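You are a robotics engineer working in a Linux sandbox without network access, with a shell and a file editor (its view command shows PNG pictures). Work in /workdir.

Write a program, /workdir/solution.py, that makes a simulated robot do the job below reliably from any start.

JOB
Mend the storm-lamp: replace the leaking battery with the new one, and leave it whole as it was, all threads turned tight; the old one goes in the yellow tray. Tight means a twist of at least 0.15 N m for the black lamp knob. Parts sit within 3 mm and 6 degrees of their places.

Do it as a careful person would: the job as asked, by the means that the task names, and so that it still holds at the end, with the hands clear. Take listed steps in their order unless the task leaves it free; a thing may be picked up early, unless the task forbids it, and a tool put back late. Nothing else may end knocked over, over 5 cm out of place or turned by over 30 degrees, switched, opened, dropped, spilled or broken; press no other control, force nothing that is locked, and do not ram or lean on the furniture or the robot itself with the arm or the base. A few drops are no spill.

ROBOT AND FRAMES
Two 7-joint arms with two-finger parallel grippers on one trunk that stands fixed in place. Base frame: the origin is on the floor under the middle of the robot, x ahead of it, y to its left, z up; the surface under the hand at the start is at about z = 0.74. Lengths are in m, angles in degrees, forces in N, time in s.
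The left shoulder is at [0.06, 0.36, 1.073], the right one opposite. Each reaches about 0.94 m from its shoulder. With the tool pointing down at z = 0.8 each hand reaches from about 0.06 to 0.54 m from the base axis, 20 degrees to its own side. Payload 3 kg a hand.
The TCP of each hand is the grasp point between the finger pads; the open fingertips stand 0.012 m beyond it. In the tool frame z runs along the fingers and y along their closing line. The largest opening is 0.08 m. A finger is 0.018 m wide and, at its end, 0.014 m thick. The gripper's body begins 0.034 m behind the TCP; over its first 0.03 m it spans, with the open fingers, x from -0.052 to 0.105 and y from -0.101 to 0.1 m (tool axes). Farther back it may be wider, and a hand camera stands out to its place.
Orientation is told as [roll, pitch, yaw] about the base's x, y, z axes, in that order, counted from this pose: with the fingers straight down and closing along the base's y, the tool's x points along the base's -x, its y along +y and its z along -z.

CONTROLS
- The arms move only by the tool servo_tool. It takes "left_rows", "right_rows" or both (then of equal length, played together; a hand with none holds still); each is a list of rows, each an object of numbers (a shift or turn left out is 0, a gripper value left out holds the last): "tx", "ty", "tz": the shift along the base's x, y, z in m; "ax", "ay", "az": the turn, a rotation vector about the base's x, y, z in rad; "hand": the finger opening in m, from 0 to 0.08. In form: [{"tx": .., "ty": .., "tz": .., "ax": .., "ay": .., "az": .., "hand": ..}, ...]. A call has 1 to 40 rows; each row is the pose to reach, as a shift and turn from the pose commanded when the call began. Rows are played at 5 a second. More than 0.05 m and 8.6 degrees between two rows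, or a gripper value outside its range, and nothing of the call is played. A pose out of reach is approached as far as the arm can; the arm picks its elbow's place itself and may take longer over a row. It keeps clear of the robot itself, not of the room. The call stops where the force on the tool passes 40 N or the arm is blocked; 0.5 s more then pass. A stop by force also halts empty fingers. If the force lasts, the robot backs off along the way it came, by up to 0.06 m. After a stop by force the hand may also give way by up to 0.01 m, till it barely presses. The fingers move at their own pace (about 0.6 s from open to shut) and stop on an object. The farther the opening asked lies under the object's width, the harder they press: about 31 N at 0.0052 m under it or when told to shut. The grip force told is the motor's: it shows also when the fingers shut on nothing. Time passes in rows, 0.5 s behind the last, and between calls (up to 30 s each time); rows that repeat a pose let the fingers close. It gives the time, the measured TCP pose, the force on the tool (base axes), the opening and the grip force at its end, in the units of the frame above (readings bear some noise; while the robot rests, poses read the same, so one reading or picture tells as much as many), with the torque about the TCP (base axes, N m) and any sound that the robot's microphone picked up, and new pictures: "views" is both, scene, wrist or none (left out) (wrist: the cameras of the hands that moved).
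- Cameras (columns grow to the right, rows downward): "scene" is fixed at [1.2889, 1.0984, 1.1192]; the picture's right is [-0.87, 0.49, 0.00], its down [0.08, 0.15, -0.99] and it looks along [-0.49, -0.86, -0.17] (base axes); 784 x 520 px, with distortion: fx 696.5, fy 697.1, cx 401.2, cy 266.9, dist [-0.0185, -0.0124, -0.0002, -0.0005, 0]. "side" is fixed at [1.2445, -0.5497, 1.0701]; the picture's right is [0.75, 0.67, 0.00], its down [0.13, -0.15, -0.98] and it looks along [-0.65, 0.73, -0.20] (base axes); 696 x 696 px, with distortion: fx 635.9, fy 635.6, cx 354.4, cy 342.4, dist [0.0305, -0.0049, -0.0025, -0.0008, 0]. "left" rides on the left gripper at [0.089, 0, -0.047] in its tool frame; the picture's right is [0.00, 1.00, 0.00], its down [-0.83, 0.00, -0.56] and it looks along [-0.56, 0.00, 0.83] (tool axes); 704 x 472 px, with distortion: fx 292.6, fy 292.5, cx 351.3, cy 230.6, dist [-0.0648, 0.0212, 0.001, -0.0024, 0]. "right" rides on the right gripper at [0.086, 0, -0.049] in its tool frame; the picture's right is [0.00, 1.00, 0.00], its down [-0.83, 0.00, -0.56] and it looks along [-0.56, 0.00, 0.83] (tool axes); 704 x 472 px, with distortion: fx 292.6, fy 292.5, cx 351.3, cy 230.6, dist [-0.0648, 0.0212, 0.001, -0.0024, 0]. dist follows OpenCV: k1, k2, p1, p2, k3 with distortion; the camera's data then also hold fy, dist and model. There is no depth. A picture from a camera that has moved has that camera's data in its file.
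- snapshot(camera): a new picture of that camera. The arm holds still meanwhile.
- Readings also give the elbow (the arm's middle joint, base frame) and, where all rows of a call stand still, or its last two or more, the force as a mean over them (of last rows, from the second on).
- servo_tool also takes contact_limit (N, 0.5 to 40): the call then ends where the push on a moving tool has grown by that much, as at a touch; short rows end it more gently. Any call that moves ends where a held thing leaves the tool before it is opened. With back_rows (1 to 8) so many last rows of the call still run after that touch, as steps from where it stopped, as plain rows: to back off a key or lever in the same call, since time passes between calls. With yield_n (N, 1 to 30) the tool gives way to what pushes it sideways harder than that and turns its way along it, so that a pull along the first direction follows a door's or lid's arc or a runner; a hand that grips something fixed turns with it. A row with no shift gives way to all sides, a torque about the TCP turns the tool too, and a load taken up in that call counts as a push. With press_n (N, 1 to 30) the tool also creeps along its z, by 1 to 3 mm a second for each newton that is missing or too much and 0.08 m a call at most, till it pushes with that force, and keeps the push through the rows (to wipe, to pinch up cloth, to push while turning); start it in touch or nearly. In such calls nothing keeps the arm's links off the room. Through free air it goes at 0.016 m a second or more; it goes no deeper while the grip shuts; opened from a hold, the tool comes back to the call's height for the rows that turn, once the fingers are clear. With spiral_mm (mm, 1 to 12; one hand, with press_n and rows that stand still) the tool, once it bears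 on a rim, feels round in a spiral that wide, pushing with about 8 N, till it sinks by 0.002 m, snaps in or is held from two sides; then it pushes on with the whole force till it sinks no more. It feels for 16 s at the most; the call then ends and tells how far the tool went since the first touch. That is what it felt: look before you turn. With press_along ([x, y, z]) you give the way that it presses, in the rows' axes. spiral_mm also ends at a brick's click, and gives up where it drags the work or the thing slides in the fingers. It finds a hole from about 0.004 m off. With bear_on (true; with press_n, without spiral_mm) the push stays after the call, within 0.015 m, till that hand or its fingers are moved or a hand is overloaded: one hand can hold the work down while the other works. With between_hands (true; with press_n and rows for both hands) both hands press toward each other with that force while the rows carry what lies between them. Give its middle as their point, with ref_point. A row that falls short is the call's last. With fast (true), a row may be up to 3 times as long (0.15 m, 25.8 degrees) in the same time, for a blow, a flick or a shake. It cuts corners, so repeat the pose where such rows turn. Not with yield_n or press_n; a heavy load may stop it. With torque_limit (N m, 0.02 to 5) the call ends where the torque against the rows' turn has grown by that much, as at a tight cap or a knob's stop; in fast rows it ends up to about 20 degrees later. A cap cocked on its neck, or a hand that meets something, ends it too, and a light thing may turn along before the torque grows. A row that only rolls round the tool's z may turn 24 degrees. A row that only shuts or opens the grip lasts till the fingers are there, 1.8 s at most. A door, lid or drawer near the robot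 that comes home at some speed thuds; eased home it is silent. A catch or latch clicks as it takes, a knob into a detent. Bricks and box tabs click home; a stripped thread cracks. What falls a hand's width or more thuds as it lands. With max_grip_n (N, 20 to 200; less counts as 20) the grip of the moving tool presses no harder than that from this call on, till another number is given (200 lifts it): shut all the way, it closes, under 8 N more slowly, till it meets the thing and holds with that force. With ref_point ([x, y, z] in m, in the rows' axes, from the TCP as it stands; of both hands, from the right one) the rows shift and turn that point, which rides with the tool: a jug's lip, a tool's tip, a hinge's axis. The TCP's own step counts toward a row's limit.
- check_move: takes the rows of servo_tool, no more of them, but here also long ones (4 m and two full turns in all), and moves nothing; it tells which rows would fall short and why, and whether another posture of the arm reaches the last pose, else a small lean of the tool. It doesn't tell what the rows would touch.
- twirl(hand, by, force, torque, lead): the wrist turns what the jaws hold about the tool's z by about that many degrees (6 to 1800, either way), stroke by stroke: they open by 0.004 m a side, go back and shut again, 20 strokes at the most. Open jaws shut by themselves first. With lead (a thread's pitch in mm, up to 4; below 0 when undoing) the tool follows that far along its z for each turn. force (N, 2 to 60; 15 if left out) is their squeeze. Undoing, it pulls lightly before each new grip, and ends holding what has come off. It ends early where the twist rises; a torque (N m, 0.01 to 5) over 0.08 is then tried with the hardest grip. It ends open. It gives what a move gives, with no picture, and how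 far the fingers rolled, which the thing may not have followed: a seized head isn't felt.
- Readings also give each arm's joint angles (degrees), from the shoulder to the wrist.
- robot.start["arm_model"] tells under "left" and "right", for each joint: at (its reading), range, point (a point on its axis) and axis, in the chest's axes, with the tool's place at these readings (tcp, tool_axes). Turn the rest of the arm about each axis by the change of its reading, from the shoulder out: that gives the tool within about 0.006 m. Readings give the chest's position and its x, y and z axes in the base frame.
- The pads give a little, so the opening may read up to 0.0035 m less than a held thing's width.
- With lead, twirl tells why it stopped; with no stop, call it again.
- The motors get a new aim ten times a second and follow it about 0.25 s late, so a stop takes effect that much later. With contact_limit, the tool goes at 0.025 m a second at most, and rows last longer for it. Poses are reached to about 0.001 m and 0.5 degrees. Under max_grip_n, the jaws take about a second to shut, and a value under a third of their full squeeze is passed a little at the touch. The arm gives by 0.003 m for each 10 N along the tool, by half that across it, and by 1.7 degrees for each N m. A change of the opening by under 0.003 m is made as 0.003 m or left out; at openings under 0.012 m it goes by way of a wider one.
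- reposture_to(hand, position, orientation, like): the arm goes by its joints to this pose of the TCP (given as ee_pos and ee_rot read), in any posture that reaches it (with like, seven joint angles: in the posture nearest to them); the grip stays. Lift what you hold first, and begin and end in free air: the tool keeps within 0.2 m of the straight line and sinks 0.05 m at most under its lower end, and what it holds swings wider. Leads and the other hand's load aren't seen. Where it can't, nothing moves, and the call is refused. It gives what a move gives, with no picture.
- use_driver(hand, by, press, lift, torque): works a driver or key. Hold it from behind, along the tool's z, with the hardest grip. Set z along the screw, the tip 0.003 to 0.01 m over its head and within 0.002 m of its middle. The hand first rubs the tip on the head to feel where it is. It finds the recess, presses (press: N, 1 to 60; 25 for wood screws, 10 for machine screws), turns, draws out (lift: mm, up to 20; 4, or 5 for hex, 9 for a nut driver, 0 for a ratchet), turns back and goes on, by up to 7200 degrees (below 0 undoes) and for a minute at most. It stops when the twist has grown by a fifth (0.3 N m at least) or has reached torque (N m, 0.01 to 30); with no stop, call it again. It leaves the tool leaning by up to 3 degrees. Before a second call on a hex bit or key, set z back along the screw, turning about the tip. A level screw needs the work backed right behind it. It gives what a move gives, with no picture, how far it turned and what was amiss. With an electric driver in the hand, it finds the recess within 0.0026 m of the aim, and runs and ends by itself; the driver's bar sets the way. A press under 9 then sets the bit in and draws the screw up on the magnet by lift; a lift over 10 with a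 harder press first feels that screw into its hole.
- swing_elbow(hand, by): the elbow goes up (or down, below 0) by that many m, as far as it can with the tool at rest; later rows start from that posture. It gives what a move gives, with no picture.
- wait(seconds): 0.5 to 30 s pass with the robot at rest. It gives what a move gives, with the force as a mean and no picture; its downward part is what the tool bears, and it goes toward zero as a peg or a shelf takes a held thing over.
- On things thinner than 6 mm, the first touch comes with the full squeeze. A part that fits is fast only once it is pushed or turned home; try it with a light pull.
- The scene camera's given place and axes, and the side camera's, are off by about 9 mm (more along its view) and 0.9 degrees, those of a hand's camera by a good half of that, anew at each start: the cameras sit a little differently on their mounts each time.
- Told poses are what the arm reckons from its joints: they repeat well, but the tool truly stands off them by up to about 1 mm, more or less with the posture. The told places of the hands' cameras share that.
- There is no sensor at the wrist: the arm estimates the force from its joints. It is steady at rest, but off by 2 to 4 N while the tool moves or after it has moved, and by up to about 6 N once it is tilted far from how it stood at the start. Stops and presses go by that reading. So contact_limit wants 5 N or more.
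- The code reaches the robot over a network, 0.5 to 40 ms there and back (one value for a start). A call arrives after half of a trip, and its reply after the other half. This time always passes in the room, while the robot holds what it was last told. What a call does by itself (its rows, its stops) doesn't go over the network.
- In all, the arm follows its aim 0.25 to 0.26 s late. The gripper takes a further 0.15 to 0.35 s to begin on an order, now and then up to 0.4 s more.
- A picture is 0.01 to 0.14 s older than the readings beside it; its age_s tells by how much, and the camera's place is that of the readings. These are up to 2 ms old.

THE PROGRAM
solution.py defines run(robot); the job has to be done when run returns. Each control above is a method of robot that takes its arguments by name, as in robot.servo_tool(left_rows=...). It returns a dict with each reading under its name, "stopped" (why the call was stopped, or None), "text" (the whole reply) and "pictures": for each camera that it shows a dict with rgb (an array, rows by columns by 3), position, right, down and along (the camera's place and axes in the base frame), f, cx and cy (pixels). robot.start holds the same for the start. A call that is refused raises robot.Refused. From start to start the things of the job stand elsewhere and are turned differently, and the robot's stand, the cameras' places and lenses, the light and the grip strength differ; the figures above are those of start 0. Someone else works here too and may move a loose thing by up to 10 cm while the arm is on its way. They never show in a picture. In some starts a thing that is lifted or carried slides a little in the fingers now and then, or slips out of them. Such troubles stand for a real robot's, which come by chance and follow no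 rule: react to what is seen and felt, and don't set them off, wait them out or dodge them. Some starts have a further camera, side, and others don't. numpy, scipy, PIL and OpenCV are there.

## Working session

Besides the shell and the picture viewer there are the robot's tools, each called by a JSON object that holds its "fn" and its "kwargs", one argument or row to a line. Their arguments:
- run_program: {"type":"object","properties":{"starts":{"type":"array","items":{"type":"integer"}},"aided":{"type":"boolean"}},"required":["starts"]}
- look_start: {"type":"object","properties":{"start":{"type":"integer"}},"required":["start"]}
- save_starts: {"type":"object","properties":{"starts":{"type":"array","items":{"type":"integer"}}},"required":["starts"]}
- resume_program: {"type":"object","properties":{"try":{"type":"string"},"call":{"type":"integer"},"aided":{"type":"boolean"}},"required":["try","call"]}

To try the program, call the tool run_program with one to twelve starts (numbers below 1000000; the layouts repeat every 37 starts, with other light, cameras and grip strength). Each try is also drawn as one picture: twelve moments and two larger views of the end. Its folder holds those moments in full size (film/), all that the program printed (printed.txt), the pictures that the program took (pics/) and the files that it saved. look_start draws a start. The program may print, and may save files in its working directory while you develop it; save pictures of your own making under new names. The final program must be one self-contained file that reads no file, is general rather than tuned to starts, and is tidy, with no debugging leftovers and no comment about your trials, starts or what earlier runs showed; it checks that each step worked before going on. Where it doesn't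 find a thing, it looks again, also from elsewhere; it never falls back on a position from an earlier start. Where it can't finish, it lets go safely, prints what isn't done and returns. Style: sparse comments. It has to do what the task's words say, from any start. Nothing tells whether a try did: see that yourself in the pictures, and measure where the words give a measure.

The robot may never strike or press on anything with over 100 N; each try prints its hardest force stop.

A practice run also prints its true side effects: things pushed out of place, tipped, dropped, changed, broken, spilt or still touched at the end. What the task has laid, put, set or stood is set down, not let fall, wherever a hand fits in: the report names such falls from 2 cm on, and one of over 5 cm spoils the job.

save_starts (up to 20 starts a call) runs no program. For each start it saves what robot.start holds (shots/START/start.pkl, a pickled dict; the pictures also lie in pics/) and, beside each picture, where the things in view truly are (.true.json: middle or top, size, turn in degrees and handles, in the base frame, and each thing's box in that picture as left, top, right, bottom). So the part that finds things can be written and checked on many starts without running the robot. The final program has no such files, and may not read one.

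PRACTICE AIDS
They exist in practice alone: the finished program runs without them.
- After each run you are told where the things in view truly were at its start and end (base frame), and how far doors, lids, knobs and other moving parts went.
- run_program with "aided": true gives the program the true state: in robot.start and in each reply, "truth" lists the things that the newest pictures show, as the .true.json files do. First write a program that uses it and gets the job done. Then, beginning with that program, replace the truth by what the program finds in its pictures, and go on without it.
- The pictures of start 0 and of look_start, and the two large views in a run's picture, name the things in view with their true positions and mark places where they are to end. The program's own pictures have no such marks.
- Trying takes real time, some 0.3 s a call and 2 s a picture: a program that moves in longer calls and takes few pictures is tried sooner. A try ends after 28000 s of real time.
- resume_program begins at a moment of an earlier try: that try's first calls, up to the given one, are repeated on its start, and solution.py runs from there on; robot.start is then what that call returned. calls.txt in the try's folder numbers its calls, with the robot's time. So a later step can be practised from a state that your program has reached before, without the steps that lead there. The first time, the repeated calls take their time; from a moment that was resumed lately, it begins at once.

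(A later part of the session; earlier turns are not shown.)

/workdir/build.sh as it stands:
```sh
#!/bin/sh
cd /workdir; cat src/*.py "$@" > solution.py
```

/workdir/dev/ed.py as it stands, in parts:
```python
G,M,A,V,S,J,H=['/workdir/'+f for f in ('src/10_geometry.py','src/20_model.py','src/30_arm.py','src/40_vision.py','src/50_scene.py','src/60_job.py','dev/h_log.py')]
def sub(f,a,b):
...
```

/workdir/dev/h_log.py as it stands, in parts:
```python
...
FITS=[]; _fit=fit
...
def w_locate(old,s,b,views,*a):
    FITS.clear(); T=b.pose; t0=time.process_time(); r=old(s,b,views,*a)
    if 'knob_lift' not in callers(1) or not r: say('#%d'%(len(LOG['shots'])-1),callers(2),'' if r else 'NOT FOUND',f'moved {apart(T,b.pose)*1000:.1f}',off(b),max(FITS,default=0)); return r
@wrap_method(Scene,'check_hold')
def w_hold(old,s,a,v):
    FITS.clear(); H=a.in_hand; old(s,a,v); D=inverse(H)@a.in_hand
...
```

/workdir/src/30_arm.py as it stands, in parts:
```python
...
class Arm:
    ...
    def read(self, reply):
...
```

```bash
cd /workdir; cat src/40_vision.py src/50_scene.py
```

```text
# ---------------------------------------------------------------- vision

def ramp(value, low, high):
    return np.clip((value - low) / (high - low), 0, 1)


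def likeness(rgb, colour, light):
    """How well colours fit a thing's colour, from 0 to 1; light is the table's brightness."""
    r, g, b = np.moveaxis(rgb, -1, 0)
    total = r + g + b + 0.04
    hue = (g - b) / np.maximum(r - b, 1e-3)
    if colour == "red":
        return ramp((r - g) / total, 0.09, 0.16) * ramp(hue, 0.36, 0.24)
    if colour == "blue":
        return ramp((b - r) / total, 0.1, 0.2)
    if colour == "yellow":
        return ramp((g - b) / total, 0.14, 0.22) * ramp(hue, 0.58, 0.68)
    if colour == "wood":
        return ramp((r - b) / total, 0.09, 0.14) * ramp((r - b) / total, 0.36, 0.3) * ramp(hue, 0.4, 0.5)
    if colour == "dark":
        return ramp(total / (3 * light), 0.62, 0.45) * ramp(np.ptp(rgb, axis=-1) / total, 0.2, 0.12)
    return np.ones_like(r)


MOUNT_SPREAD = np.array([0.004, 0.004, 0.009, 0.008, 0.008, 0.008])
FINGER = [ConvexHull(p).equations for p in (
    block(0.009, 0.007, -0.009, 0.012, y=0.007),
    np.vstack([block(0.009, 0.005, -0.009, -0.004, y=0.011), block(0.011, 0.009, -0.04, -0.034, y=0.024)]))]


class View:
    """A picture from a hand's camera."""

    def __init__(self, picture, arm):
        self.arm, self.tool, self.opening = arm, arm.pose, arm.opening
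        self.rgb = cv2.GaussianBlur(np.asarray(picture["rgb"], np.float32) / 255, (0, 0), 0.6)
        self.told = pose(picture["position"], rotmat(rotvec(np.array([picture[k] for k in ("right", "down", "along")]).T)))
        self.focal = np.array([picture["f"], picture.get("fy", picture["f"])])
        self.centre = np.array([picture["cx"], picture["cy"]])
        self.lens = picture.get("dist", [0] * 5)
        self.light = np.percentile(self.rgb[::8, ::8].mean(-1), 75)

    @property
    def camera(self):
        return self.told @ self.arm.mount

    def project(self, points):
        """Pixels of the points, and which of them lie in the picture."""
        c = apply(inverse(self.camera), points)
        x, y = np.moveaxis(np.clip(c[..., :2] / np.maximum(c[..., 2:], 1e-6), -2, 2), -1, 0)
        k1, k2, p1, p2, k3 = self.lens
        r2 = x * x + y * y
        gain = 1 + r2 * (k1 + r2 * (k2 + r2 * k3))
        uv = np.stack([x * gain + 2 * p1 * x * y + p2 * (r2 + 2 * x * x),
                       y * gain + 2 * p2 * x * y + p1 * (r2 + 2 * y * y)], -1) * self.focal + self.centre
        size = np.array(self.rgb.shape[1::-1])
        return uv, (c[..., 2] > 0.02) & (r2 < 2.6) & np.all((uv > 4) & (uv < size - 5), -1)

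    def sample(self, uv, image=None):
        image = self.rgb if image is None else image
        return cv2.remap(image, uv.astype(np.float32), None, cv2.INTER_LINEAR, borderMode=cv2.BORDER_REPLICATE)

    def clear(self, points, bodies, own=None):
        """Which points neither the fingers nor the bodies hide."""
        eye = self.camera[:3, 3]
        hidden = np.zeros(points.shape[:-1], bool)
        in_tool, eye_in_tool = apply(inverse(self.tool), points), apply(inverse(self.tool), eye)
        for side, planes in itertools.product((1, -1), FINGER):
            p, e = (v * [1, side, 1] - [0, self.opening / 2, 0] for v in (in_tool, eye_in_tool))
            hidden |= blocked(planes, p, e, self.arm.doubt)
        for body in bodies:
            if body is not own or body.name != "globe":
                for planes in body.shape.planes:
                    hidden |= blocked(planes, body.local(points), body.local(eye), -0.0004 if body is own else 0.0007)
        return ~hidden

    def unobstructed(self, plane, scene):
        """For a level grid: where the line of sight runs down to the table without meeting anything known."""
        eye, coarse = self.camera[:3, 3], plane[1::3, 1::3]
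        ends = eye + (coarse - eye) * (eye[2] - TABLE) / np.maximum(eye[2] - coarse[..., 2:], 0.01)
        clear = np.pad(self.clear(ends, scene).repeat(3, 0).repeat(3, 1), (0, 1), mode="edge")
        return clear[:plane.shape[0], :plane.shape[1]] & self.project(plane)[1]

    def flatten(self, plane, colour, scene):
        """The picture, or its likeness to a colour, laid on a level grid; and where that is in plain sight."""
        image = 0.3 * likeness(self.rgb, colour, self.light) if colour else self.rgb
        blur = 0.5 * norm(plane[1, 0] - plane[0, 0]) * self.focal[0] / max(self.camera[2, 3] - plane[0, 0, 2], 0.08)
        flat = self.sample(self.project(plane)[0], cv2.GaussianBlur(image.astype(np.float32), (0, 0), blur))
        return np.atleast_3d(flat), self.unobstructed(plane, scene)

    def edges(self, body, others, reach):
        """For the body's visible edge points: their place, and the picture's edges within reach pixels across them."""
        eye = self.camera[:3, 3]
        points, along, inner = body.shape.outline(body.local(eye), 5 * norm(eye - body.pose[:3, 3]) / self.focal[0])
        points, along, inner = apply(body.pose, points), along @ body.pose[:3, :3].T, apply(body.pose, inner)
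        uv, inside = self.project(points)
        keep = inside & self.clear(points, [body] + others, body)
        if not keep.any():
            return None
        points, along, inner, uv = points[keep], along[keep], inner[keep], uv[keep]
        tangent = unit(self.project(points + 1e-4 * along)[0] - uv)
        normal = tangent[:, ::-1] * [1, -1]
        normal *= np.sign(np.sum(normal * (uv - self.project(points + 0.02 * (inner - points))[0]), -1) + 1e-12)[:, None]
        steps = np.arange(-reach - 4, reach + 5)
        line = uv[:, None] + steps[:, None] * normal[:, None]
        colours = np.mean([self.sample(line + k * tangent[:, None]) for k in (-1.6, 0, 1.6)], 0)
        slope = norm(colours[:, 2:] - colours[:, :-2]) / 2
        before, here, after = slope[:, 2:-4], slope[:, 3:-3], slope[:, 4:-2]
        place = steps[4:-4] + 0.5 * (before - after) / np.minimum(before - 2 * here + after, -1e-6)
        fits = likeness(colours, body.shape.colour, self.light)[:, 1:-7]
        fits[norm(body.local(points)[:, :2]) < body.shape.core] = 1
        weight = ((here > before) & (here >= after)) * here ** 2 / (here ** 2 + 0.02 ** 2) * (0.25 + 0.75 * fits)
        c = apply(inverse(self.camera), points)
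        pull = np.column_stack([normal, -np.sum(normal * c[:, :2], -1) / c[:, 2]]) * self.focal[0] / c[:, 2:]
        return points, c, pull, np.clip(place, -reach - 1, reach + 1), weight


def twist(vector, about=np.zeros(3)):
    R = rotmat(vector[3:])
    return pose(about - R @ about + vector[:3], R)


def fit(bodies, views, scene, freedom, reach=14, axes=np.eye(3), calibrate=False):
    """Move the bodies as one till their edges lie on those in the views; tell how many points match, and their share.

    freedom: how far they may shift (m) along the axes and turn (degrees) about them.
    calibrate: also correct the mount of the views' camera.
    """
    arm = views[0].arm
    spread = np.r_[freedom[:3], np.radians(freedom[3:]), MOUNT_SPREAD * calibrate]
    total = np.r_[np.zeros(6), arm.mount[:3, 3], rotvec(arm.mount[:3, :3])] / np.where(spread > 0, spread, np.inf)
    scene = [b for b in scene if b.name not in [own.name for own in bodies]] + bodies
    match = np.zeros(0)
    for span in sorted({reach, max(reach * 2 // 3, 3), max(reach // 3, 3), 3}, reverse=True) + [2]:
        middle = apply(bodies[0].pose, bodies[0].shape.height / 2 * UP)
        rows = []
        for view, body in itertools.product(views, bodies):
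            found = view.edges(body, [b for b in scene if b is not body], span)
            if found:
                points, c, pull, place, weight = found
                world_pull = pull @ view.camera[:3, :3].T
                rows.append((np.hstack([world_pull @ axes, np.cross(points - middle, world_pull) @ axes,
                                        -pull, -np.cross(c, pull)]) * spread, place, weight))
        if not rows:
            return 0.0, 0.0
        J, place, weight = (np.vstack(column) for column in zip(*rows))
        step = np.zeros(12)
        for width in np.geomspace(max(span / 2, 1), max(span / 4, 0.8), 8):
            vote = weight * np.exp(-0.5 * ((place - (J @ step)[:, None]) / width) ** 2)
            match = vote.sum(1)
            aim = (vote * place).sum(1) / np.maximum(match, 1e-9)
            trust = match / (match + 0.25) / (1.5 + 0.5 * width) ** 2
            step = np.linalg.solve(J.T @ (J * trust[:, None]) + np.eye(12), J.T @ (trust * aim) - total)
        total += step
        move = step * spread
        for body in bodies:
            body.pose = twist(np.r_[axes @ move[:3], axes @ move[3:6]], middle) @ body.pose
        arm.mount = arm.mount @ twist(move[6:])
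    match = np.minimum(match / 0.6, 1)
    return match.sum(), match.mean()


def level_grid(low, high, cell, z):
    xs, ys = (np.arange(a, b + cell / 2, cell) for a, b in zip(low, high))
    return np.stack(np.meshgrid(xs, ys, [z], indexing="ij"), -1)[:, :, 0]


def candidates(name, views, scene, low, high, cell, foot=TABLE, count=4):
    """Likely upright poses of a thing between two corners, from its level edges and red spots in flattened views."""
    shape = SHAPES[name]
    pad = int(shape.radius / cell) + 2
    grid = level_grid(np.subtract(low, pad * cell), np.add(high, pad * cell), cell, foot)
    points, along, _ = shape.outline(10 * UP, 1.5 * cell)
    template = []
    for z in shape.marks:
        field = 0
        for view in views:
            flat, seen = view.flatten(grid + z * UP, shape.colour, scene)
            slope = np.gradient(flat, axis=0) + 1j * np.gradient(flat, axis=1)
            field = field + seen * (slope ** 2).sum(-1) / ((abs(slope) ** 2).sum(-1) + 0.025 ** 2)
        field = ndimage.gaussian_filter(field, 0.8)
        template += [(p, -field * (t[0] - 1j * t[1]) ** 2, 2) for p, t in zip(points, along)
                     if abs(p[2] - z) < 1e-4 and abs(t[2]) < 0.01]
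    for p in np.array(shape.spots):
        reds = [view.flatten(grid + p[2] * UP, "red", scene) for view in views]
        template.append((p, 20 * ndimage.gaussian_filter(sum(flat[..., 0] * seen for flat, seen in reds), 0.8), 0))
    yaws = [0] if shape.rims else np.arange(0, 360 if shape.spots else 180, np.clip(90 * cell / shape.radius, 3, 12))
    scores = np.zeros((len(yaws), grid.shape[0] - 2 * pad, grid.shape[1] - 2 * pad))
    for (score, yaw), (p, field, folds) in itertools.product(zip(scores, yaws), template):
        i, j = pad + np.round((rot("z", yaw) @ p)[:2] / cell).astype(int)
        score += (field[i:i + score.shape[0], j:j + score.shape[1]] * np.exp(-1j * folds * np.radians(yaw))).real
    peaks = np.argwhere((scores == ndimage.maximum_filter(scores, 5, mode=("wrap", "nearest", "nearest"))) & (scores > 0))
    peaks = peaks[np.argsort(-scores[tuple(peaks.T)])[:count]]
    return [pose(grid[i + pad, j + pad], rot("z", yaws[k])) for k, i, j in peaks]


VOLTAGE_PRINT = [[(-3.8, -4.3), (-3.8, 4.1), (-8.5, -2), (-2.3, -2)], [(2, 4.1), (5, -4.3), (8.2, 4.1)]]


def print_match(battery, view):
    """How well the "4 V" on a battery's top matches, if it reads along the battery's x."""
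    cell = 0.0005
    top = apply(battery.pose, level_grid((-0.013, -0.009), (0.013, 0.009), cell, battery.shape.height))
    uv, inside = view.project(top)
    if not np.all(inside & view.clear(top, [])):
        return 0.0
    strokes = np.zeros((43, 27), np.float32)
    for line in VOLTAGE_PRINT:
        cv2.polylines(strokes, [np.round(np.array(line)[:, ::-1] / 1000 / cell + [13, 21]).astype(np.int32)], False, 1, 2)
    strokes = cv2.GaussianBlur(strokes, (0, 0), 1.3)
    return cv2.matchTemplate(view.sample(uv)[..., 0].copy(), strokes, cv2.TM_CCOEFF_NORMED).max()


def plainness(view, scene):
    """For each pixel, whether it has the colour of the bare table."""
    grid = level_grid((0.5, -0.5), (1.0, 0.5), 0.01, TABLE)
    usual = np.median(view.sample(view.project(grid)[0])[view.unobstructed(grid, scene)], 0)
    relative = cv2.GaussianBlur(view.rgb, (0, 0), 1) / usual
    level = relative.mean(-1)
    return ((np.ptp(relative, axis=-1) < 0.17 * level + 0.03) & (level > 0.42)).astype(np.uint8)


def map_table(world, views):
    """Find where the table is bare, and carve out the heaps of whatever else lies on it."""
    scene = list(world.bodies.values())
    grid = level_grid(world.LOW, world.HIGH, world.CELL, TABLE)
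    masks = [plainness(view, scene) for view in views]

    def votes(z, grow):
        seen = np.array([view.unobstructed(grid + z * UP, scene) for view in views])
        plain = [view.sample(view.project(grid + z * UP)[0], cv2.erode(mask, np.ones((grow, grow), np.uint8)))
                 for view, mask in zip(views, masks)]
        return seen.sum(0), (seen * plain).sum(0)

    seen, plain = votes(0, 1)
    patches = ndimage.label(ndimage.binary_opening((plain >= 2) & (plain >= 0.6 * seen), iterations=2))[0]
    bare = patches == np.argmax(np.bincount(patches.ravel())[1:]) + 1
    top = cv2.fillConvexPoly(np.zeros(bare.shape, np.uint8), cv2.convexHull(np.argwhere(bare)[:, ::-1].astype(np.int32)), 1)
    known = np.min([body.distance(grid) for body in scene], 0) < 0.02
    layers = [ndimage.binary_erosion(top, iterations=2) & (seen >= 2) & (plain <= 0.2 * seen) & ~known]
    for z in np.arange(1, 30) * world.CELL:
        seen, plain = votes(z, 3) if layers[-1].any() else (0, 0)
        layers.append(ndimage.binary_opening(layers[-1] & (seen >= 1) & (plain == 0)))
    world.room = (ndimage.distance_transform_edt(bare) - 0.5) * world.CELL
    world.heaps = (ndimage.distance_transform_edt(~np.stack(layers, -1)) - 1) * world.CELL if layers[1].any() else None
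    world.floor = TABLE


# ---------------------------------------------------------------- keeping track of things

FIXED = (0, 0, 0, 0, 0, 0)
SLIDING = (0.01, 0.01, 0, 0, 0, 0)
TURNING = (0.01, 0.01, 0, 0, 0, 5)
ROCKING = (0.01, 0.01, 0.004, 8, 8, 5)
TABLE_AREA = np.array([(0.3, -0.7), (1.15, 0.7)])
SURVEYS = [[((0.66, 0.1, 1.17), -20, 5), ((0.7, 0.42, 1.17), -40, 15)],
           [((0.5, 0.12, 1.2), 20, 0), ((0.72, 0.25, 1.15), -70, 10), ((0.55, 0.5, 1.2), 30, 10)]]


class Scene(World):
    """The world as the hands' cameras find it. The stack names what sits on the lamp's base, from below."""

    def __init__(self):
        super().__init__()
        self.stack, self.seats = list(SEATS), dict(SEATS)

    @property
    def lamp(self):
        return [self.bodies[name] for name in ["base"] + self.stack]

    def restack(self):
        for name in self.stack:
            self.bodies[name].pose = self.bodies["base"].pose @ self.seats[name]

    def best_fit(self, group, starts, views, reach=14):
        """Fit the group from each start (its first body's pose, a freedom, a weight); keep the best if it is good."""
        scene = self.others(*[body.name for body in group])
        found = []
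        for T, freedom, weight in starts:
            copies = [Body(body.name, T @ inverse(group[0].pose) @ body.pose) for body in group]
            count, share = fit(copies, views, scene, freedom, reach)
            found.append((count * share * weight, share, copies))
        score, share, copies = max(found, key=lambda f: f[0], default=(0, 0, None))
        if score < 8 or share < (0.3 if len(views) > 2 or group[0].name == "globe" else 0.42):
            return False
        for body, copy in zip(group, copies):
            body.pose = copy.pose
        return True

    def locate(self, body, views, area=None):
        """Find a thing in an area, or about where it was; of the lamp, all that is on its base."""
        known = area is None
        group = self.lamp if body.name in ["base"] + self.stack else [body]
        key = max(group, key=lambda b: (b.shape.radius > 0.04, b.pose[2, 3]))
        rise = key.pose[2, 3] - group[0].pose[2, 3]
        area = body.xy + [[-0.13], [0.13]] if known else area
        cell = np.clip(key.shape.radius / 10, 0.002 if known else 0.004, 0.008)
        found = candidates(key.name, views, self.others(*[b.name for b in group]), *area, cell, TABLE + rise,
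                           1 if body.name == "leaflet" else 3)
        poses = [turned(raised(T, -rise), heading(group[0].pose) * bool(key.shape.rims)) for T in found]
        freedom = SLIDING if group[-1].shape.rims else TURNING
        starts = [(T, freedom, 1) for T in poses]
        if known:
            poses.append(group[0].pose)
            starts.append((group[0].pose, SLIDING if group[-1].name == "pocket" else freedom, 1.15))
        if group[0].name == "new battery" and "board" in self.bodies:
            rocked = [pose((0, 0, 0.005), rot(axis, by)) for axis in "xy" for by in (15, -15)]
            for T in poses:
                if self.bodies["board"].distance(T[:3, 3]) < 0.03:
                    T = upright(*T[:2, 3], heading(T))
                    starts += [(raised(T, 0.008), TURNING, 1)] + [(T @ R, ROCKING, 0.85) for R in rocked]
        return self.best_fit(group, starts, views, 14 if known else 8)

    def discover(self, name, views):
        """Look for a thing anywhere on the table, and keep it if it is there."""
        fresh = ["base"] + self.stack if name == "base" else [name]
        self.bodies.update({n: Body(n, upright(0, 0) @ self.seats.get(n, pose())) for n in fresh})
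        if self.locate(self.bodies[name], views, TABLE_AREA):
            return True
        for n in fresh:
            del self.bodies[n]
        return False

    def survey(self, arms, views, names, needed):
        """Find the named things, if need be from further places."""
        for places in SURVEYS + [None]:
            if len(views) > 2:
                missing = [name for name in names if name not in self.bodies and not self.discover(name, views)]
                if not set(missing) & set(needed):
                    return
                if places is None:
                    raise Trouble(f"the {missing[0]} is not to be seen")
                if places is SURVEYS[0]:
                    continue
            for arm in arms:
                for (x, y, z), yaw, lean in places:
                    arm.travel([pose((x, y * arm.outward, z), tool(yaw * arm.outward, lean))])
                    views.append(arm.look())
                arm.rest()
                views.append(arm.look())

    def look_around(self, arm, point):
        """Pictures of a point on the table from up to three sides."""
        views = []
        for side in (0, 120, 240):
            options = [pose(np.r_[point, TABLE + height] + 0.08 * rot("z", side)[:, 0], tool(yaw, 25))
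                       for yaw in range(0, 360, 45) for height in (0.2, 0.3)]
            try:
                arm.travel([min(options, key=lambda T: arm.cost([T]))])
                views.append(arm.look())
            except Dropped:
                raise
            except Trouble:
                continue
        return views

    def track(self, arm, body, view):
        """Bring a thing's pose up to date; tell how far it had moved, or infinity if the hand left to find it."""
        before = body.pose
        if self.locate(body, [view]):
            return apart(before, body.pose)
        arm.feel_way(raised(arm.pose, max(TABLE + 0.13 - arm.pose[2, 3], 0.03)))
        views = self.look_around(arm, body.xy)
        if not views or not (self.locate(body, views) or self.locate(body, views, TABLE_AREA)):
            raise Trouble(f"the {body.name} is not to be seen")
        return np.inf

    def check_hold(self, arm, view):
        """See how the held thing sits in the fingers."""
        body = arm.held
        copy = Body(body.name, body.pose)
        across = arm.pose[:3, 1]
        axes = np.column_stack([np.cross(across, UP), across, UP])
        count, share = fit([copy], [view], self.others(body.name), (0.003, 0.0007, 0.003, 0.7, 3, 0), 14, axes)
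        if share > 0.4:
            body.pose, arm.in_hand = copy.pose, inverse(arm.pose) @ copy.pose

    def read_print(self, battery, view):
        """Turn a battery's frame so that its print reads along x, as it does outward in the pocket."""
        other = Body(battery.name, battery.pose @ turned(pose(), 180))
        if print_match(other, view) > max(print_match(battery, view), 0.6):
            battery.pose = other.pose

    def find_pocket(self, view):
        """Find on which side of the rod the old battery stands."""
        base, battery = self.bodies["base"], Body("old battery", self.bodies["base"].pose)
        scores = {}
        for yaw in range(0, 360, 6):
            battery.pose = base.pose @ turned(pose(), yaw) @ POCKET
            found = view.edges(battery, self.others(), 2)
            scores[yaw] = np.minimum(found[4].sum(1), 1).sum() if found else 0
        likely = sorted(scores, key=scores.get)[-6:]
        if not self.best_fit([battery], [(base.pose @ turned(pose(), yaw) @ POCKET, (0.001, 0.001, 0, 0, 0, 3), 1)
                                         for yaw in likely], [view], 5):
            return False
        seat = turned(pose(), heading(battery.pose) - heading(base.pose)) @ POCKET
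        self.seats.update(dict.fromkeys(("pocket", "old battery", "new battery"), seat))
        self.bodies.update({name: Body(name, battery.pose) for name in ("pocket", "old battery")})
        self.stack += ["pocket", "old battery"]
        self.restack()
        return True

    def knob_lift(self, view):
        """Find the lamp anew, and tell how far the knob stands over its seat."""
        knob = self.bodies["knob"]
        if not self.locate(knob, [view]):
            raise Trouble("the lamp is not under the hand")
        fit([knob], [view], self.others(), (0, 0, 0.004, 0, 0, 0), 8)
        lift = knob.pose[2, 3] - TABLE - SEATS["knob"][2, 3]
        self.seats["knob"] = raised(SEATS["knob"], lift)
        self.restack()
        return lift

    def lamp_rise(self, view, lift):
        """Whether the lamp has come along with a lift of the hand."""
        scores = [fit([Body(b.name, raised(b.pose, z)) for b in self.lamp], [view], self.others(),
                      (0.001, 0.001, 0.001, 0, 0, 0), 5)[0] for z in (0, lift)]
        return scores[1] > scores[0]

    def free_spots(self, body, reserved=()):
        """Bare places for a thing, each with a cost for a tight fit and for lying in reserved space."""
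        spots = level_grid(self.LOW, self.HIGH, self.CELL, TABLE)[::2, ::2].reshape(-1, 3)
        room = np.min([self.room[::2, ::2].ravel()]
                      + [self.distance(spots + z * UP, ("table", body.name)) for z in (0.004, body.shape.height)], 0)
        room -= body.shape.radius
        spots, cost = spots[room > 0.012], np.exp(-room[room > 0.012] / 0.02)
        if len(reserved):
            cost += 1.5 * np.any(body.shape.distance(reserved[:, :3] - spots[:, None]) < reserved[:, 3], -1)
        return spots, cost
```

```bash
cd /workdir; cat src/60_job.py
```

```text
# ---------------------------------------------------------------- the job

Grip = namedtuple("Grip", "pose width force cost")


def round_grips(height, width, leans, force=200):
    return [Grip(pose(height * UP, tool(yaw, lean)), width, force, abs(lean - leans[0]) / 60)
            for lean in leans for yaw in range(0, 360, 15)]


TOP_GRIPS = [Grip(pose(0.025 * UP, tool(yaw, lean)), 0.026 if yaw % 180 else 0.04, 200, abs(lean) / 200)
             for lean in (0, 15, -15, 30, -30, 45) for yaw in range(0, 360, 90)]
POCKET_GRIP = Grip(pose((0.003, 0, 0.026), tool(180, -35)), 0.04, 200, 0)
GRIPS = {"knob": round_grips(0.017, 0.028, [0]), "hood": round_grips(0.0338, 0.03, [0, 12, -12]),
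         "globe": round_grips(0.069, 0.058, [38], force=20), "housing": round_grips(0.093, 0.024, [38]),
         "base": round_grips(0.168, 0.006, [0])}
# From how far back the camera sees the lamp past a held part.
PEEK = {"knob": 0.0, "hood": 0.04, "globe": 0.05, "housing": 0.09}
PITCH, THREAD, MOST_TURNS, TIGHT = 0.001, 0.006, 14, 0.24
SWEEPS = (270, 180, 120)
NUDGES = ([pose()] * 3 + [pose(p) for p in 0.0015 * circle(4)] + [turned(pose(), yaw) for yaw in (3, -3)]
          + [pose(p) for p in 0.003 * circle(6)])


class Place:
    """Where a thing stands. The hand comes from back behind it, sinks by rise, and may then roll by sweep."""

    def __init__(self, T, support=None, rise=0.06, back=0.0, sweep=0, cost=0.0):
        self.T, self.support, self.rise, self.back, self.sweep, self.cost = T, support, rise, back, sweep, cost

    @property
    def pose(self):
        return self.support.pose @ self.T if self.support else self.T

    def line(self, grip):
        at = self.pose @ grip
        above = raised(at, self.rise)
        rolled = [turned(at, self.sweep * k / 3) for k in (1, 2, 3) if self.sweep]
        return [shifted(above, -self.back * unit(at[:3, 0] * [1, 1, 0])), above, at] + rolled


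class Job:
    def __init__(self, robot):
        self.robot, self.scene = robot, Scene()
        self.things = self.scene.bodies
        self.arms = [Arm(robot, side, self.scene) for side in ("left", "right")]
        self.near = None
        self.reserved = np.zeros((0, 4))

    def closest(self, name):
        return min(self.arms, key=lambda arm: norm(arm.kin.shoulder[:2] - self.things[name].xy))

    def use(self, arm):
        for other in self.arms:
            if other is not arm:
                other.rest()
        return arm

    # ---- planning

    def seat(self, name, yaw=0.0, sweep=0, cost=0.0):
        base = self.things["base"]
        if name == "base":
            return Place(pose(), base, 0.04, sweep=sweep, cost=cost)
        if "battery" in name:
            return Place(turned(pose(), yaw) @ self.scene.seats.get(name, POCKET), base, 0.1, -0.045, cost=cost)
        T = turned(self.scene.seats[name], yaw)
        return Place(T, base, max(ROD_TOP + 0.012 - T[2, 3], 0.019), PEEK[name], sweep, cost)

    def place_of(self, name, sweep=0):
        if name in ["base"] + self.scene.stack:
            return self.seat(name, sweep=sweep, cost=(270 - abs(sweep)) / 400 if sweep else 0)
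        return Place(pose(), self.things[name])

    def skip(self, name, place):
        return ["table", name] + (["base"] + self.scene.stack) * (place.support is self.things["base"])

    def effort(self, arm, name, place, grip):
        return place.cost + arm.cost(place.line(grip.pose), self.skip(name, place), min(grip.width + FINGER_ROOM, 0.08))

    def plan(self, arm, name, grips, places=(), sweeps=(0,)):
        """The best grip, the way to take the thing with it, and the best of the places to put it."""
        picks = []
        for here in (self.place_of(name, sweep) for sweep in sweeps):
            if not picks or min(p[0] for p in picks) > here.cost + 0.3:
                picks += [(grip.cost + self.effort(arm, name, here, grip), grip, here) for grip in grips]
        picks.sort(key=lambda pick: pick[0])
        best, choice = (np.inf, None) if places or not np.isfinite(picks[0][0]) else (0, (*picks[0][1:], None))
        for rank, (spent, grip, here) in enumerate(picks):
            for tried, place in enumerate(sorted(places, key=lambda place: place.cost)):
                if spent + place.cost + 0.15 + 0.002 * tried + 0.02 * rank >= best:
                    break
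                total = spent + self.effort(arm, name, place, grip)
                if total < best:
                    best, choice = total, (grip, here, place)
        if choice is None:
            raise Trouble(f"the {arm.side} arm can't move the {name} where it has to go")
        return choice

    def table_places(self, name, arms, reserved=()):
        body = self.things[name]
        spots, cost = self.scene.free_spots(body, reserved)
        reach = np.max([norm(spots[:, :2] - arm.kin.shoulder[:2]) for arm in arms], 0)
        cost += 0.8 * norm(spots[:, :2] - self.things["base"].xy) + 3 * np.maximum(reach - 0.7, 0)
        return [Place(pose(spots[i], rot("z", yaw)), cost=cost[i])
                for i in np.argsort(cost)[:150] for yaw in range(0, 360, 45)]

    def choose_bench(self):
        """A place where a battery changes between the grip for the pocket and a grip from above, by either arm."""
        arms = [self.near, self.closest("tray"), self.closest("new battery")]
        best, bench = np.inf, None
        for tried, place in enumerate(self.table_places("new battery", arms)):
            if place.cost + 0.4 + 0.001 * tried >= best:
                break
            total = self.effort(self.near, "new battery", place, POCKET_GRIP)
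            for arm in dict.fromkeys(arms):
                least = np.inf
                for grip in TOP_GRIPS:
                    if total + grip.cost < best and grip.cost + 0.2 < least:
                        least = min(least, grip.cost + self.effort(arm, "new battery", place, grip) - place.cost)
                total += least
            if total < best:
                best, bench = total, place
        if bench is None:
            raise Trouble("there is no room on the table to hand the batteries over")
        return bench

    def pocket_turn(self):
        """By how much the base had best be turned for the hand to get at the pocket."""
        costs = {yaw: self.effort(self.near, "old battery", self.seat("old battery", yaw), POCKET_GRIP)
                 for yaw in range(-180, 180, 10)}
        return min(costs, key=lambda yaw: 0.4 * (yaw != 0) * ("old battery" in self.things) + abs(yaw) / 2000
                   + np.mean([min(costs[wrap(yaw + slip)], 2) for slip in (-10, 0, 0, 10)]) + costs[yaw] / 2)

    def reserve_room(self):
        """Note where the hands will be for the batteries, so that no part is parked there."""
        parts = {name: self.things.pop(name) for name in self.scene.stack}
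        try:
            pocket, bench = self.seat("old battery", self.pocket_turn()), self.choose_bench()
        finally:
            self.things.update(parts)
        hand = self.near.hand_spheres(0.062)
        self.reserved = np.vstack(
            [np.column_stack([apply(T, hand[:, :3]), hand[:, 3] + 0.025]) for place in (pocket, bench)
             for T in place.line(POCKET_GRIP.pose)]
            + [(*T[:2, 3], TABLE + 0.09, 0.125) for T in (bench.pose, self.things["tray"].pose, self.things["new battery"].pose)])

    # ---- taking and putting

    def seize(self, arm, name, grips, places=list, sweeps=(0,)):
        """Shut the fingers on a thing; tell the grip, the way back from it and the place chosen for it."""
        body = self.things[name]
        for _ in range(6):
            grip, here, there = self.plan(arm, name, grips, places(), sweeps)
            opening = min(grip.width + FINGER_ROOM, 0.08)
            arm.set_fingers(opening)
            arm.travel(here.line(grip.pose), self.skip(name, here), opening)
            before, view = body.pose, arm.look()
            self.scene.track(arm, body, view)
            if name == "new battery":
                self.scene.read_print(body, view)
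            if apart(before @ grip.pose, body.pose @ grip.pose) > 0.015 or abs(wrap(heading(body.pose) - heading(before))) > 10:
                continue
            _, above, at = here.line(grip.pose)[:3]
            arm.glide(above)
            if arm.feel_way(at) and self.scene.locate(body, [arm.look()]) and apart(at, here.pose @ grip.pose) < 0.005:
                arm.feel_way(here.pose @ grip.pose)
                if arm.grasp(grip.width, grip.force):
                    return grip, here, there
                arm.set_fingers(opening)
            self.withdraw(arm, here)
        raise Trouble(f"the {name} could not be gripped")

    def withdraw(self, arm, place):
        back, above, _ = Place(arm.pose, None, place.rise, place.back).line(pose())
        if not arm.feel_way(above, limit=12) and apart(arm.pose, above) > 0.006:
            raise Trouble(f"the {arm.side} hand is caught on its way up")
        if place.back < 0:
            arm.glide(back)

    def comes_free(self, arm, name, grip):
        """Lift a gripped part a little off the lamp; put it down again if the lamp comes along."""
        start = arm.pose
        arm.hold(self.things[name], grip.pose)
        self.scene.stack.remove(name)
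        arm.feel_way(raised(start, 0.007), 0.002, limit=15)
        lift = arm.pose[2, 3] - start[2, 3]
        if lift > 0.004 and not self.scene.lamp_rise(arm.look(), lift):
            return True
        arm.feel_way(start, 0.002)
        arm.held = None
        self.scene.stack.append(name)
        return False

    def lower(self, arm, place):
        """Bring the held thing down on its place, feeling for it and trying again beside a miss."""
        body = arm.held
        for nudge in NUDGES:
            arm.travel(place.line(inverse(arm.in_hand)), self.skip(body.name, place))
            view = arm.look()
            self.scene.check_hold(arm, view)
            if place.support and self.scene.track(arm, place.support, view) > 0.015:
                continue
            _, above, at = place.line(nudge @ inverse(arm.in_hand))[:3]
            arm.glide(above)
            if arm.feel_way(raised(at, 0.012)):
                arm.feel_way(raised(at, -0.001), 0.002)
            if arm.pose[2, 3] - at[2, 3] < (0.003 if place.support is self.things["base"] else 0.012):
                return
            self.withdraw(arm, Place(None, None, above[2, 3] - arm.pose[2, 3], place.back))
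        raise Trouble(f"the {body.name} does not go into its place")

    def put(self, arm, place):
        body = arm.held
        self.lower(arm, place)
        arm.release()
        body.pose = place.pose
        if place.support is self.things["base"]:
            self.scene.stack.append(body.name)
        self.withdraw(arm, place)
        self.scene.track(arm, body, arm.look())

    def transfer(self, arm, name, grips, places):
        grip, here, there = self.seize(self.use(arm), name, grips, places)
        if name == "old battery" and name in self.scene.stack and not self.comes_free(arm, name, grip):
            raise Trouble("the old battery sticks in its pocket")
        if name in self.scene.stack:
            self.scene.stack.remove(name)
        arm.hold(self.things[name], grip.pose)
        self.withdraw(arm, here)
        self.put(arm, there)

    def parking(self, name):
        return lambda: self.table_places(name, [self.near], self.reserved)

    # ---- steps

    def take_stock(self):
        scene, views = self.scene, [View(self.robot.start["pictures"][arm.side], arm) for arm in self.arms]
        for arm in self.arms:
            arm.glide(raised(arm.pose, max(1.15 - arm.pose[2, 3], 0.002)), 0.045)
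        arms = sorted(self.arms, key=lambda arm: abs(arm.pose[1, 3]))
        arms[1].rest()
        scene.survey(arms, views, ["base", "leaflet"], ["base", "leaflet"])
        scene.floor = TABLE + 0.15
        near = self.near = self.closest("base")
        grip, here, _ = self.plan(near, "knob", GRIPS["knob"], sweeps=SWEEPS)
        for part in (1, 0.5, 0):
            near.travel([near.eased(raised(turned(here.pose @ grip.pose, part * here.sweep), 0.05))])
            views.append(near.look())
        for arm in sorted(self.arms, key=lambda arm: arm is not near):
            for reach in (30, 6) if arm is near else (12,):
                fit(scene.lamp, [v for v in views if v.arm is arm], [], SLIDING[:2] + FIXED[2:] if arm is near else FIXED,
                    reach, calibrate=True)
            arm.doubt = 0.002
        scene.locate(self.things["leaflet"], views)
        near.rest()
        scene.survey(arms, views, ["tray", "board", "new battery"], ["tray", "new battery"])
        map_table(scene, views)
        self.reserve_room()

    def wind_back(self, arm, grip, sweep, axis):
        """Let go of the knob, roll back and grip it anew; tell how far it stands over its seat.

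        The hand keeps to its axis while the knob is near it, so that the lamp doesn't wander.
        """
        arm.set_fingers(grip.width + FINGER_ROOM)
        arm.roll(-sweep)
        lift = self.scene.knob_lift(arm.look())
        target = apply(self.things["knob"].pose, grip.pose[:3, 3])
        off = axis - target[:2]
        target[:2] += unit(off) * min(norm(off), 0.003)
        arm.glide(pose(target, tool(heading(arm.pose))))
        if not arm.grasp(grip.width):
            raise Trouble("the knob is not between the fingers")
        return lift

    def unscrew(self):
        """The hand presses down as it turns, or the lamp would turn along or rock."""
        arm, lifts = self.use(self.near), [0.0]
        grip, here, _ = self.seize(arm, "knob", GRIPS["knob"], sweeps=SWEEPS)
        axis = self.things["knob"].xy
        for stroke in range(MOST_TURNS * 360 // here.sweep):
            if lifts[-1] < PITCH / 2:
                arm.roll(here.sweep, 8, press_n=min(20 + 5 * stroke, 30))
            else:
                arm.roll(here.sweep, 15, press_n=10)
            lifts.append(self.wind_back(arm, grip, here.sweep, axis))
            if (min(lifts[-2:]) > THREAD - PITCH / 2 or stroke * here.sweep > 8 * 360) and self.comes_free(arm, "knob", grip):
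                return self.withdraw(arm, Place(None, rise=0.012))
        raise Trouble("the knob does not come off")

    def park_held(self, arm):
        name, grip = arm.held.name, Grip(inverse(arm.in_hand), arm.held_width, 0, 0)
        best, choice = np.inf, None
        for tried, place in enumerate(self.parking(name)()):
            if place.cost + 0.15 + 0.002 * tried >= best:
                break
            total = self.effort(arm, name, place, grip)
            if total < best:
                best, choice = total, place
        if choice is None:
            raise Trouble(f"there is no room for the {name}")
        self.put(arm, choice)

    def turn_base(self, by):
        arm, base = self.use(self.near), self.things["base"]
        goal = heading(base.pose) + by
        for _ in range(5):
            by = wrap(goal - heading(base.pose))
            if abs(by) < 4:
                return
            grip, here, _ = self.seize(arm, "base", GRIPS["base"], sweeps=(by, by / 2))
            arm.hold(base, grip.pose)
            arm.feel_way(raised(arm.pose, 0.004), 0.002, limit=15)
            arm.roll(here.sweep, 8)
            arm.feel_way(raised(arm.pose, -0.0045), 0.002, limit=12)
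            arm.release()
            base.pose = upright(*base.xy, heading(base.pose))
            self.scene.restack()
            self.withdraw(arm, here)
            self.scene.track(arm, base, arm.look())
        raise Trouble("the base could not be turned")

    def open_pocket(self):
        arm, base = self.use(self.near), self.things["base"]
        for sides in range(3):
            options = [pose(base.pose[:3, 3] + 0.23 * UP, tool(yaw + 20 * sides, 20)) for yaw in range(0, 360, 60)]
            arm.travel([min(options, key=lambda T: arm.cost([T]))])
            view = arm.look()
            if self.scene.track(arm, base, view) < np.inf and self.scene.find_pocket(view):
                return self.turn_base(self.pocket_turn())
        raise Trouble("the old battery is not to be seen")

    def discard(self):
        name, tray = "old battery", self.things["tray"]
        self.transfer(self.near, name, [POCKET_GRIP], lambda: [self.choose_bench()])
        self.transfer(self.closest("tray"), name, TOP_GRIPS,
                      lambda: [Place(pose(TRAY_FLOOR * UP, rot("z", yaw)), tray) for yaw in range(0, 360, 15)])

    def insert(self):
        name, bench = "new battery", self.choose_bench()
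        for _ in range(4):
            self.transfer(self.closest(name), name, TOP_GRIPS,
                          lambda: [Place(turned(bench.pose, yaw), cost=abs(yaw) / 100) for yaw in range(-180, 180, 15)])
            if self.effort(self.near, name, self.place_of(name), POCKET_GRIP) < 0.8:
                break
        self.transfer(self.near, name, [POCKET_GRIP], lambda: [self.seat(name)])
        self.turn_base(-heading(self.things["base"].pose))

    def mount(self, name):
        self.transfer(self.near, name, GRIPS[name],
                      lambda: [self.seat(name, yaw, cost=1.0 * bool(yaw)) for yaw in range(0, 360, 30)])

    def screw_on(self):
        arm, knob = self.use(self.near), self.things["knob"]
        self.scene.seats["knob"] = raised(SEATS["knob"], THREAD)
        grip, here, there = self.seize(arm, "knob", GRIPS["knob"], lambda: [
            self.seat("knob", yaw, -sweep, (270 - sweep) / 400) for sweep in SWEEPS for yaw in range(0, 360, 15)])
        arm.hold(knob, grip.pose)
        self.withdraw(arm, here)
        self.lower(arm, there)
        arm.held = None
        self.scene.stack.append("knob")
        self.scene.restack()
        axis, lift, idle = knob.xy, THREAD, []
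        for _ in range(MOST_TURNS * 360 // -there.sweep):
            start = heading(arm.pose)
            if lift > (1.1 - there.sweep / 360) * PITCH:
                arm.roll(there.sweep, 15, press_n=10, torque_limit=2 * TIGHT)
                idle.append(arm.torque[2])
            elif self.twist_home(arm, there.sweep, np.median(idle)):
                arm.release()
                return self.withdraw(arm, Place(None, rise=0.025))
            lift = self.wind_back(arm, grip, 30 - (start - heading(arm.pose) + 30) % 360, axis)
        raise Trouble("the knob does not get tight")

    def twist_home(self, arm, sweep, idle):
        """Turn the knob on in short steps; tell whether three readings running show it tight."""
        twists = [0.0]
        while sweep < -6:
            step = -3 if twists[-1] > 0.8 * TIGHT else -12
            arm.roll(step, 4, press_n=20)
            sweep -= step
            twists.append(arm.torque[2] - idle)
            if min(twists[-3:]) > 0.7 * TIGHT and np.mean(twists[-3:]) > TIGHT:
                return True
        return False

    def steps(self):
        yield "finding the things", self.take_stock
        yield "unscrewing the knob", self.unscrew
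        yield "parking the knob", lambda: self.park_held(self.near)
        for name in ("hood", "globe", "housing"):
            yield f"taking the {name} off", lambda: self.transfer(self.near, name, GRIPS[name], self.parking(name))
        yield "getting at the pocket", self.open_pocket
        yield "putting the old battery in the tray", self.discard
        yield "putting the new battery in", self.insert
        for name in ("housing", "globe", "hood"):
            yield f"putting the {name} back", lambda: self.mount(name)
        yield "tightening the knob", self.screw_on


def run(robot):
    job = Job(robot)
    for title, step in job.steps():
        print(title)
        step()
    for arm in job.arms:
        arm.rest()
```

```bash
cd /workdir; python - <<'E'
p='dev/h_log.py'; s=open(p).read()
s=s.replace(",max(FITS,default=0)); return r\n",",max(FITS,default=0))\n    return r\n")
open(p,'w').write(s)
E
grep -n -A3 "def w_locate" dev/h_log.py; cat dev/lg.sh; cut -c1-200 runs/028_start40/log.txt | head -60; cat dev/ed.py
```

```text
55:def w_locate(old,s,b,views,*a):
56-    FITS.clear(); T=b.pose; t0=time.process_time(); r=old(s,b,views,*a)
57-    if 'knob_lift' not in callers(1) or not r: say('#%d'%(len(LOG['shots'])-1),callers(2),'' if r else 'NOT FOUND',f'moved {apart(T,b.pose)*1000:.1f}',off(b),max(FITS,default=0))
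58-    return r
#!/bin/sh
# lg.sh run from-pattern to-pattern
sed -n "/$2/,/$3/p" /workdir/runs/$1/log.txt | grep -v 'knob_lift<wind_back' | sed 's/servo_tool servo<//; s/ None \[\]//; s/\[(\([0-9]*, [0-9.]*\)).*\] (/(/; s/  */ /g' | cut -c1-${4:-150}
[0 0s] == finding the things
[18 23s] #5 discover<survey NOT FOUND moved 0.0 base [-776. -103.    0.] yaw -100 tilt 0.0/0 (242, 0.27)
[18 23s] #5 discover<survey  moved 597.7 leaflet ? (327, 0.66)
[39 54s] #13 discover<survey  moved 783.9 base [0.7 3.4 0. ] yaw -100 tilt 0.0/0 (775, 0.44)
[48 71s] #16 take_stock<run  moved 3.0 leaflet [-0.8 -1.3 -0.5] yaw 0 tilt 0.0/0 (793, 0.75)
[51 80s] #16 discover<survey  moved 838.2 tray [-3.4  0.4  0. ] yaw 0 tilt 0.0/0 (379, 0.79)
[51 80s] #16 discover<survey  moved 908.3 board [-1.6 -0.4  0. ] yaw 1 tilt 0.0/0 (502, 0.9)
[51 80s] #16 discover<survey  moved 901.5 new battery [-1.   0.7 -0.8] yaw 4 tilt 15.9/18 (140, 0.87)
[51 80s] == unscrewing the knob
[56 96s] #17 track<seize  moved 0.8 knob [-0.2  0.2  0.5] yaw -100 tilt 0.0/0 (258, 0.84)
[59 100s] #18 seize<unscrew  moved 0.6 knob [-0.5  0.6  0.5] yaw -100 tilt 0.0/0 (263, 0.75)
[61 103s] grasp True 0.0279 0.028
Traceback (most recent call last):
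  File "solution.py", line 1556, in run
    try: _run(Spy(robot))
         ~~~~^^^^^^^^^^^^
  File "solution.py", line 1465, in run
    step()
    ~~~~^^
  File "solution.py", line 1345, in unscrew
    lifts.append(self.wind_back(arm, grip, here.sweep, axis))
                 ~~~~~~~~~~~~~~^^^^^^^^^^^^^^^^^^^^^^^^^^^^^
  File "solution.py", line 1326, in wind_back
    lift = self.scene.knob_lift(arm.look())
  File "solution.py", line 1509, in <lambda>
    old=getattr(cls,name); setattr(cls,name,lambda *a,**k:f(old,*a,**k))
                                                          ~^^^^^^^^^^^^
  File "solution.py", line 1534, in w_lift
    r=old(s,v); k,b=LOG['truth'].get('knob'),LOG['truth'].get('base'); say('lift %.2f'%(r*1000),k and (k['centre'][2],k['yaw']),b and (b['yaw'],b['tilt'])); return r
  File "solution.py", line 1033, in knob_lift
    raise Trouble("the lamp is not under the hand")
<run_path>.Trouble: the lamp is not under the hand
[67 117s] FAIL ('unscrewing the knob',) Trouble('the lamp is not under the hand')
[67 117s] end cpu 20
G,M,A,V,S,J,H=['/workdir/'+f for f in ('src/10_geometry.py','src/20_model.py','src/30_arm.py','src/40_vision.py','src/50_scene.py','src/60_job.py','dev/h_log.py')]
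def sub(f,a,b):
    s=open(f).read(); assert s.count(a)==1,(f,a,s.count(a)); open(f,'w').write(s.replace(a,b))
def cut(f,a,b,new):
    s=open(f).read(); i=s.index(a); j=s.index(b,i) if b else len(s); open(f,'w').write(s[:i]+new+s[j:])
```

```bash
cd /workdir; ./build.sh dev/h_log.py
```

```text
(no output)
```

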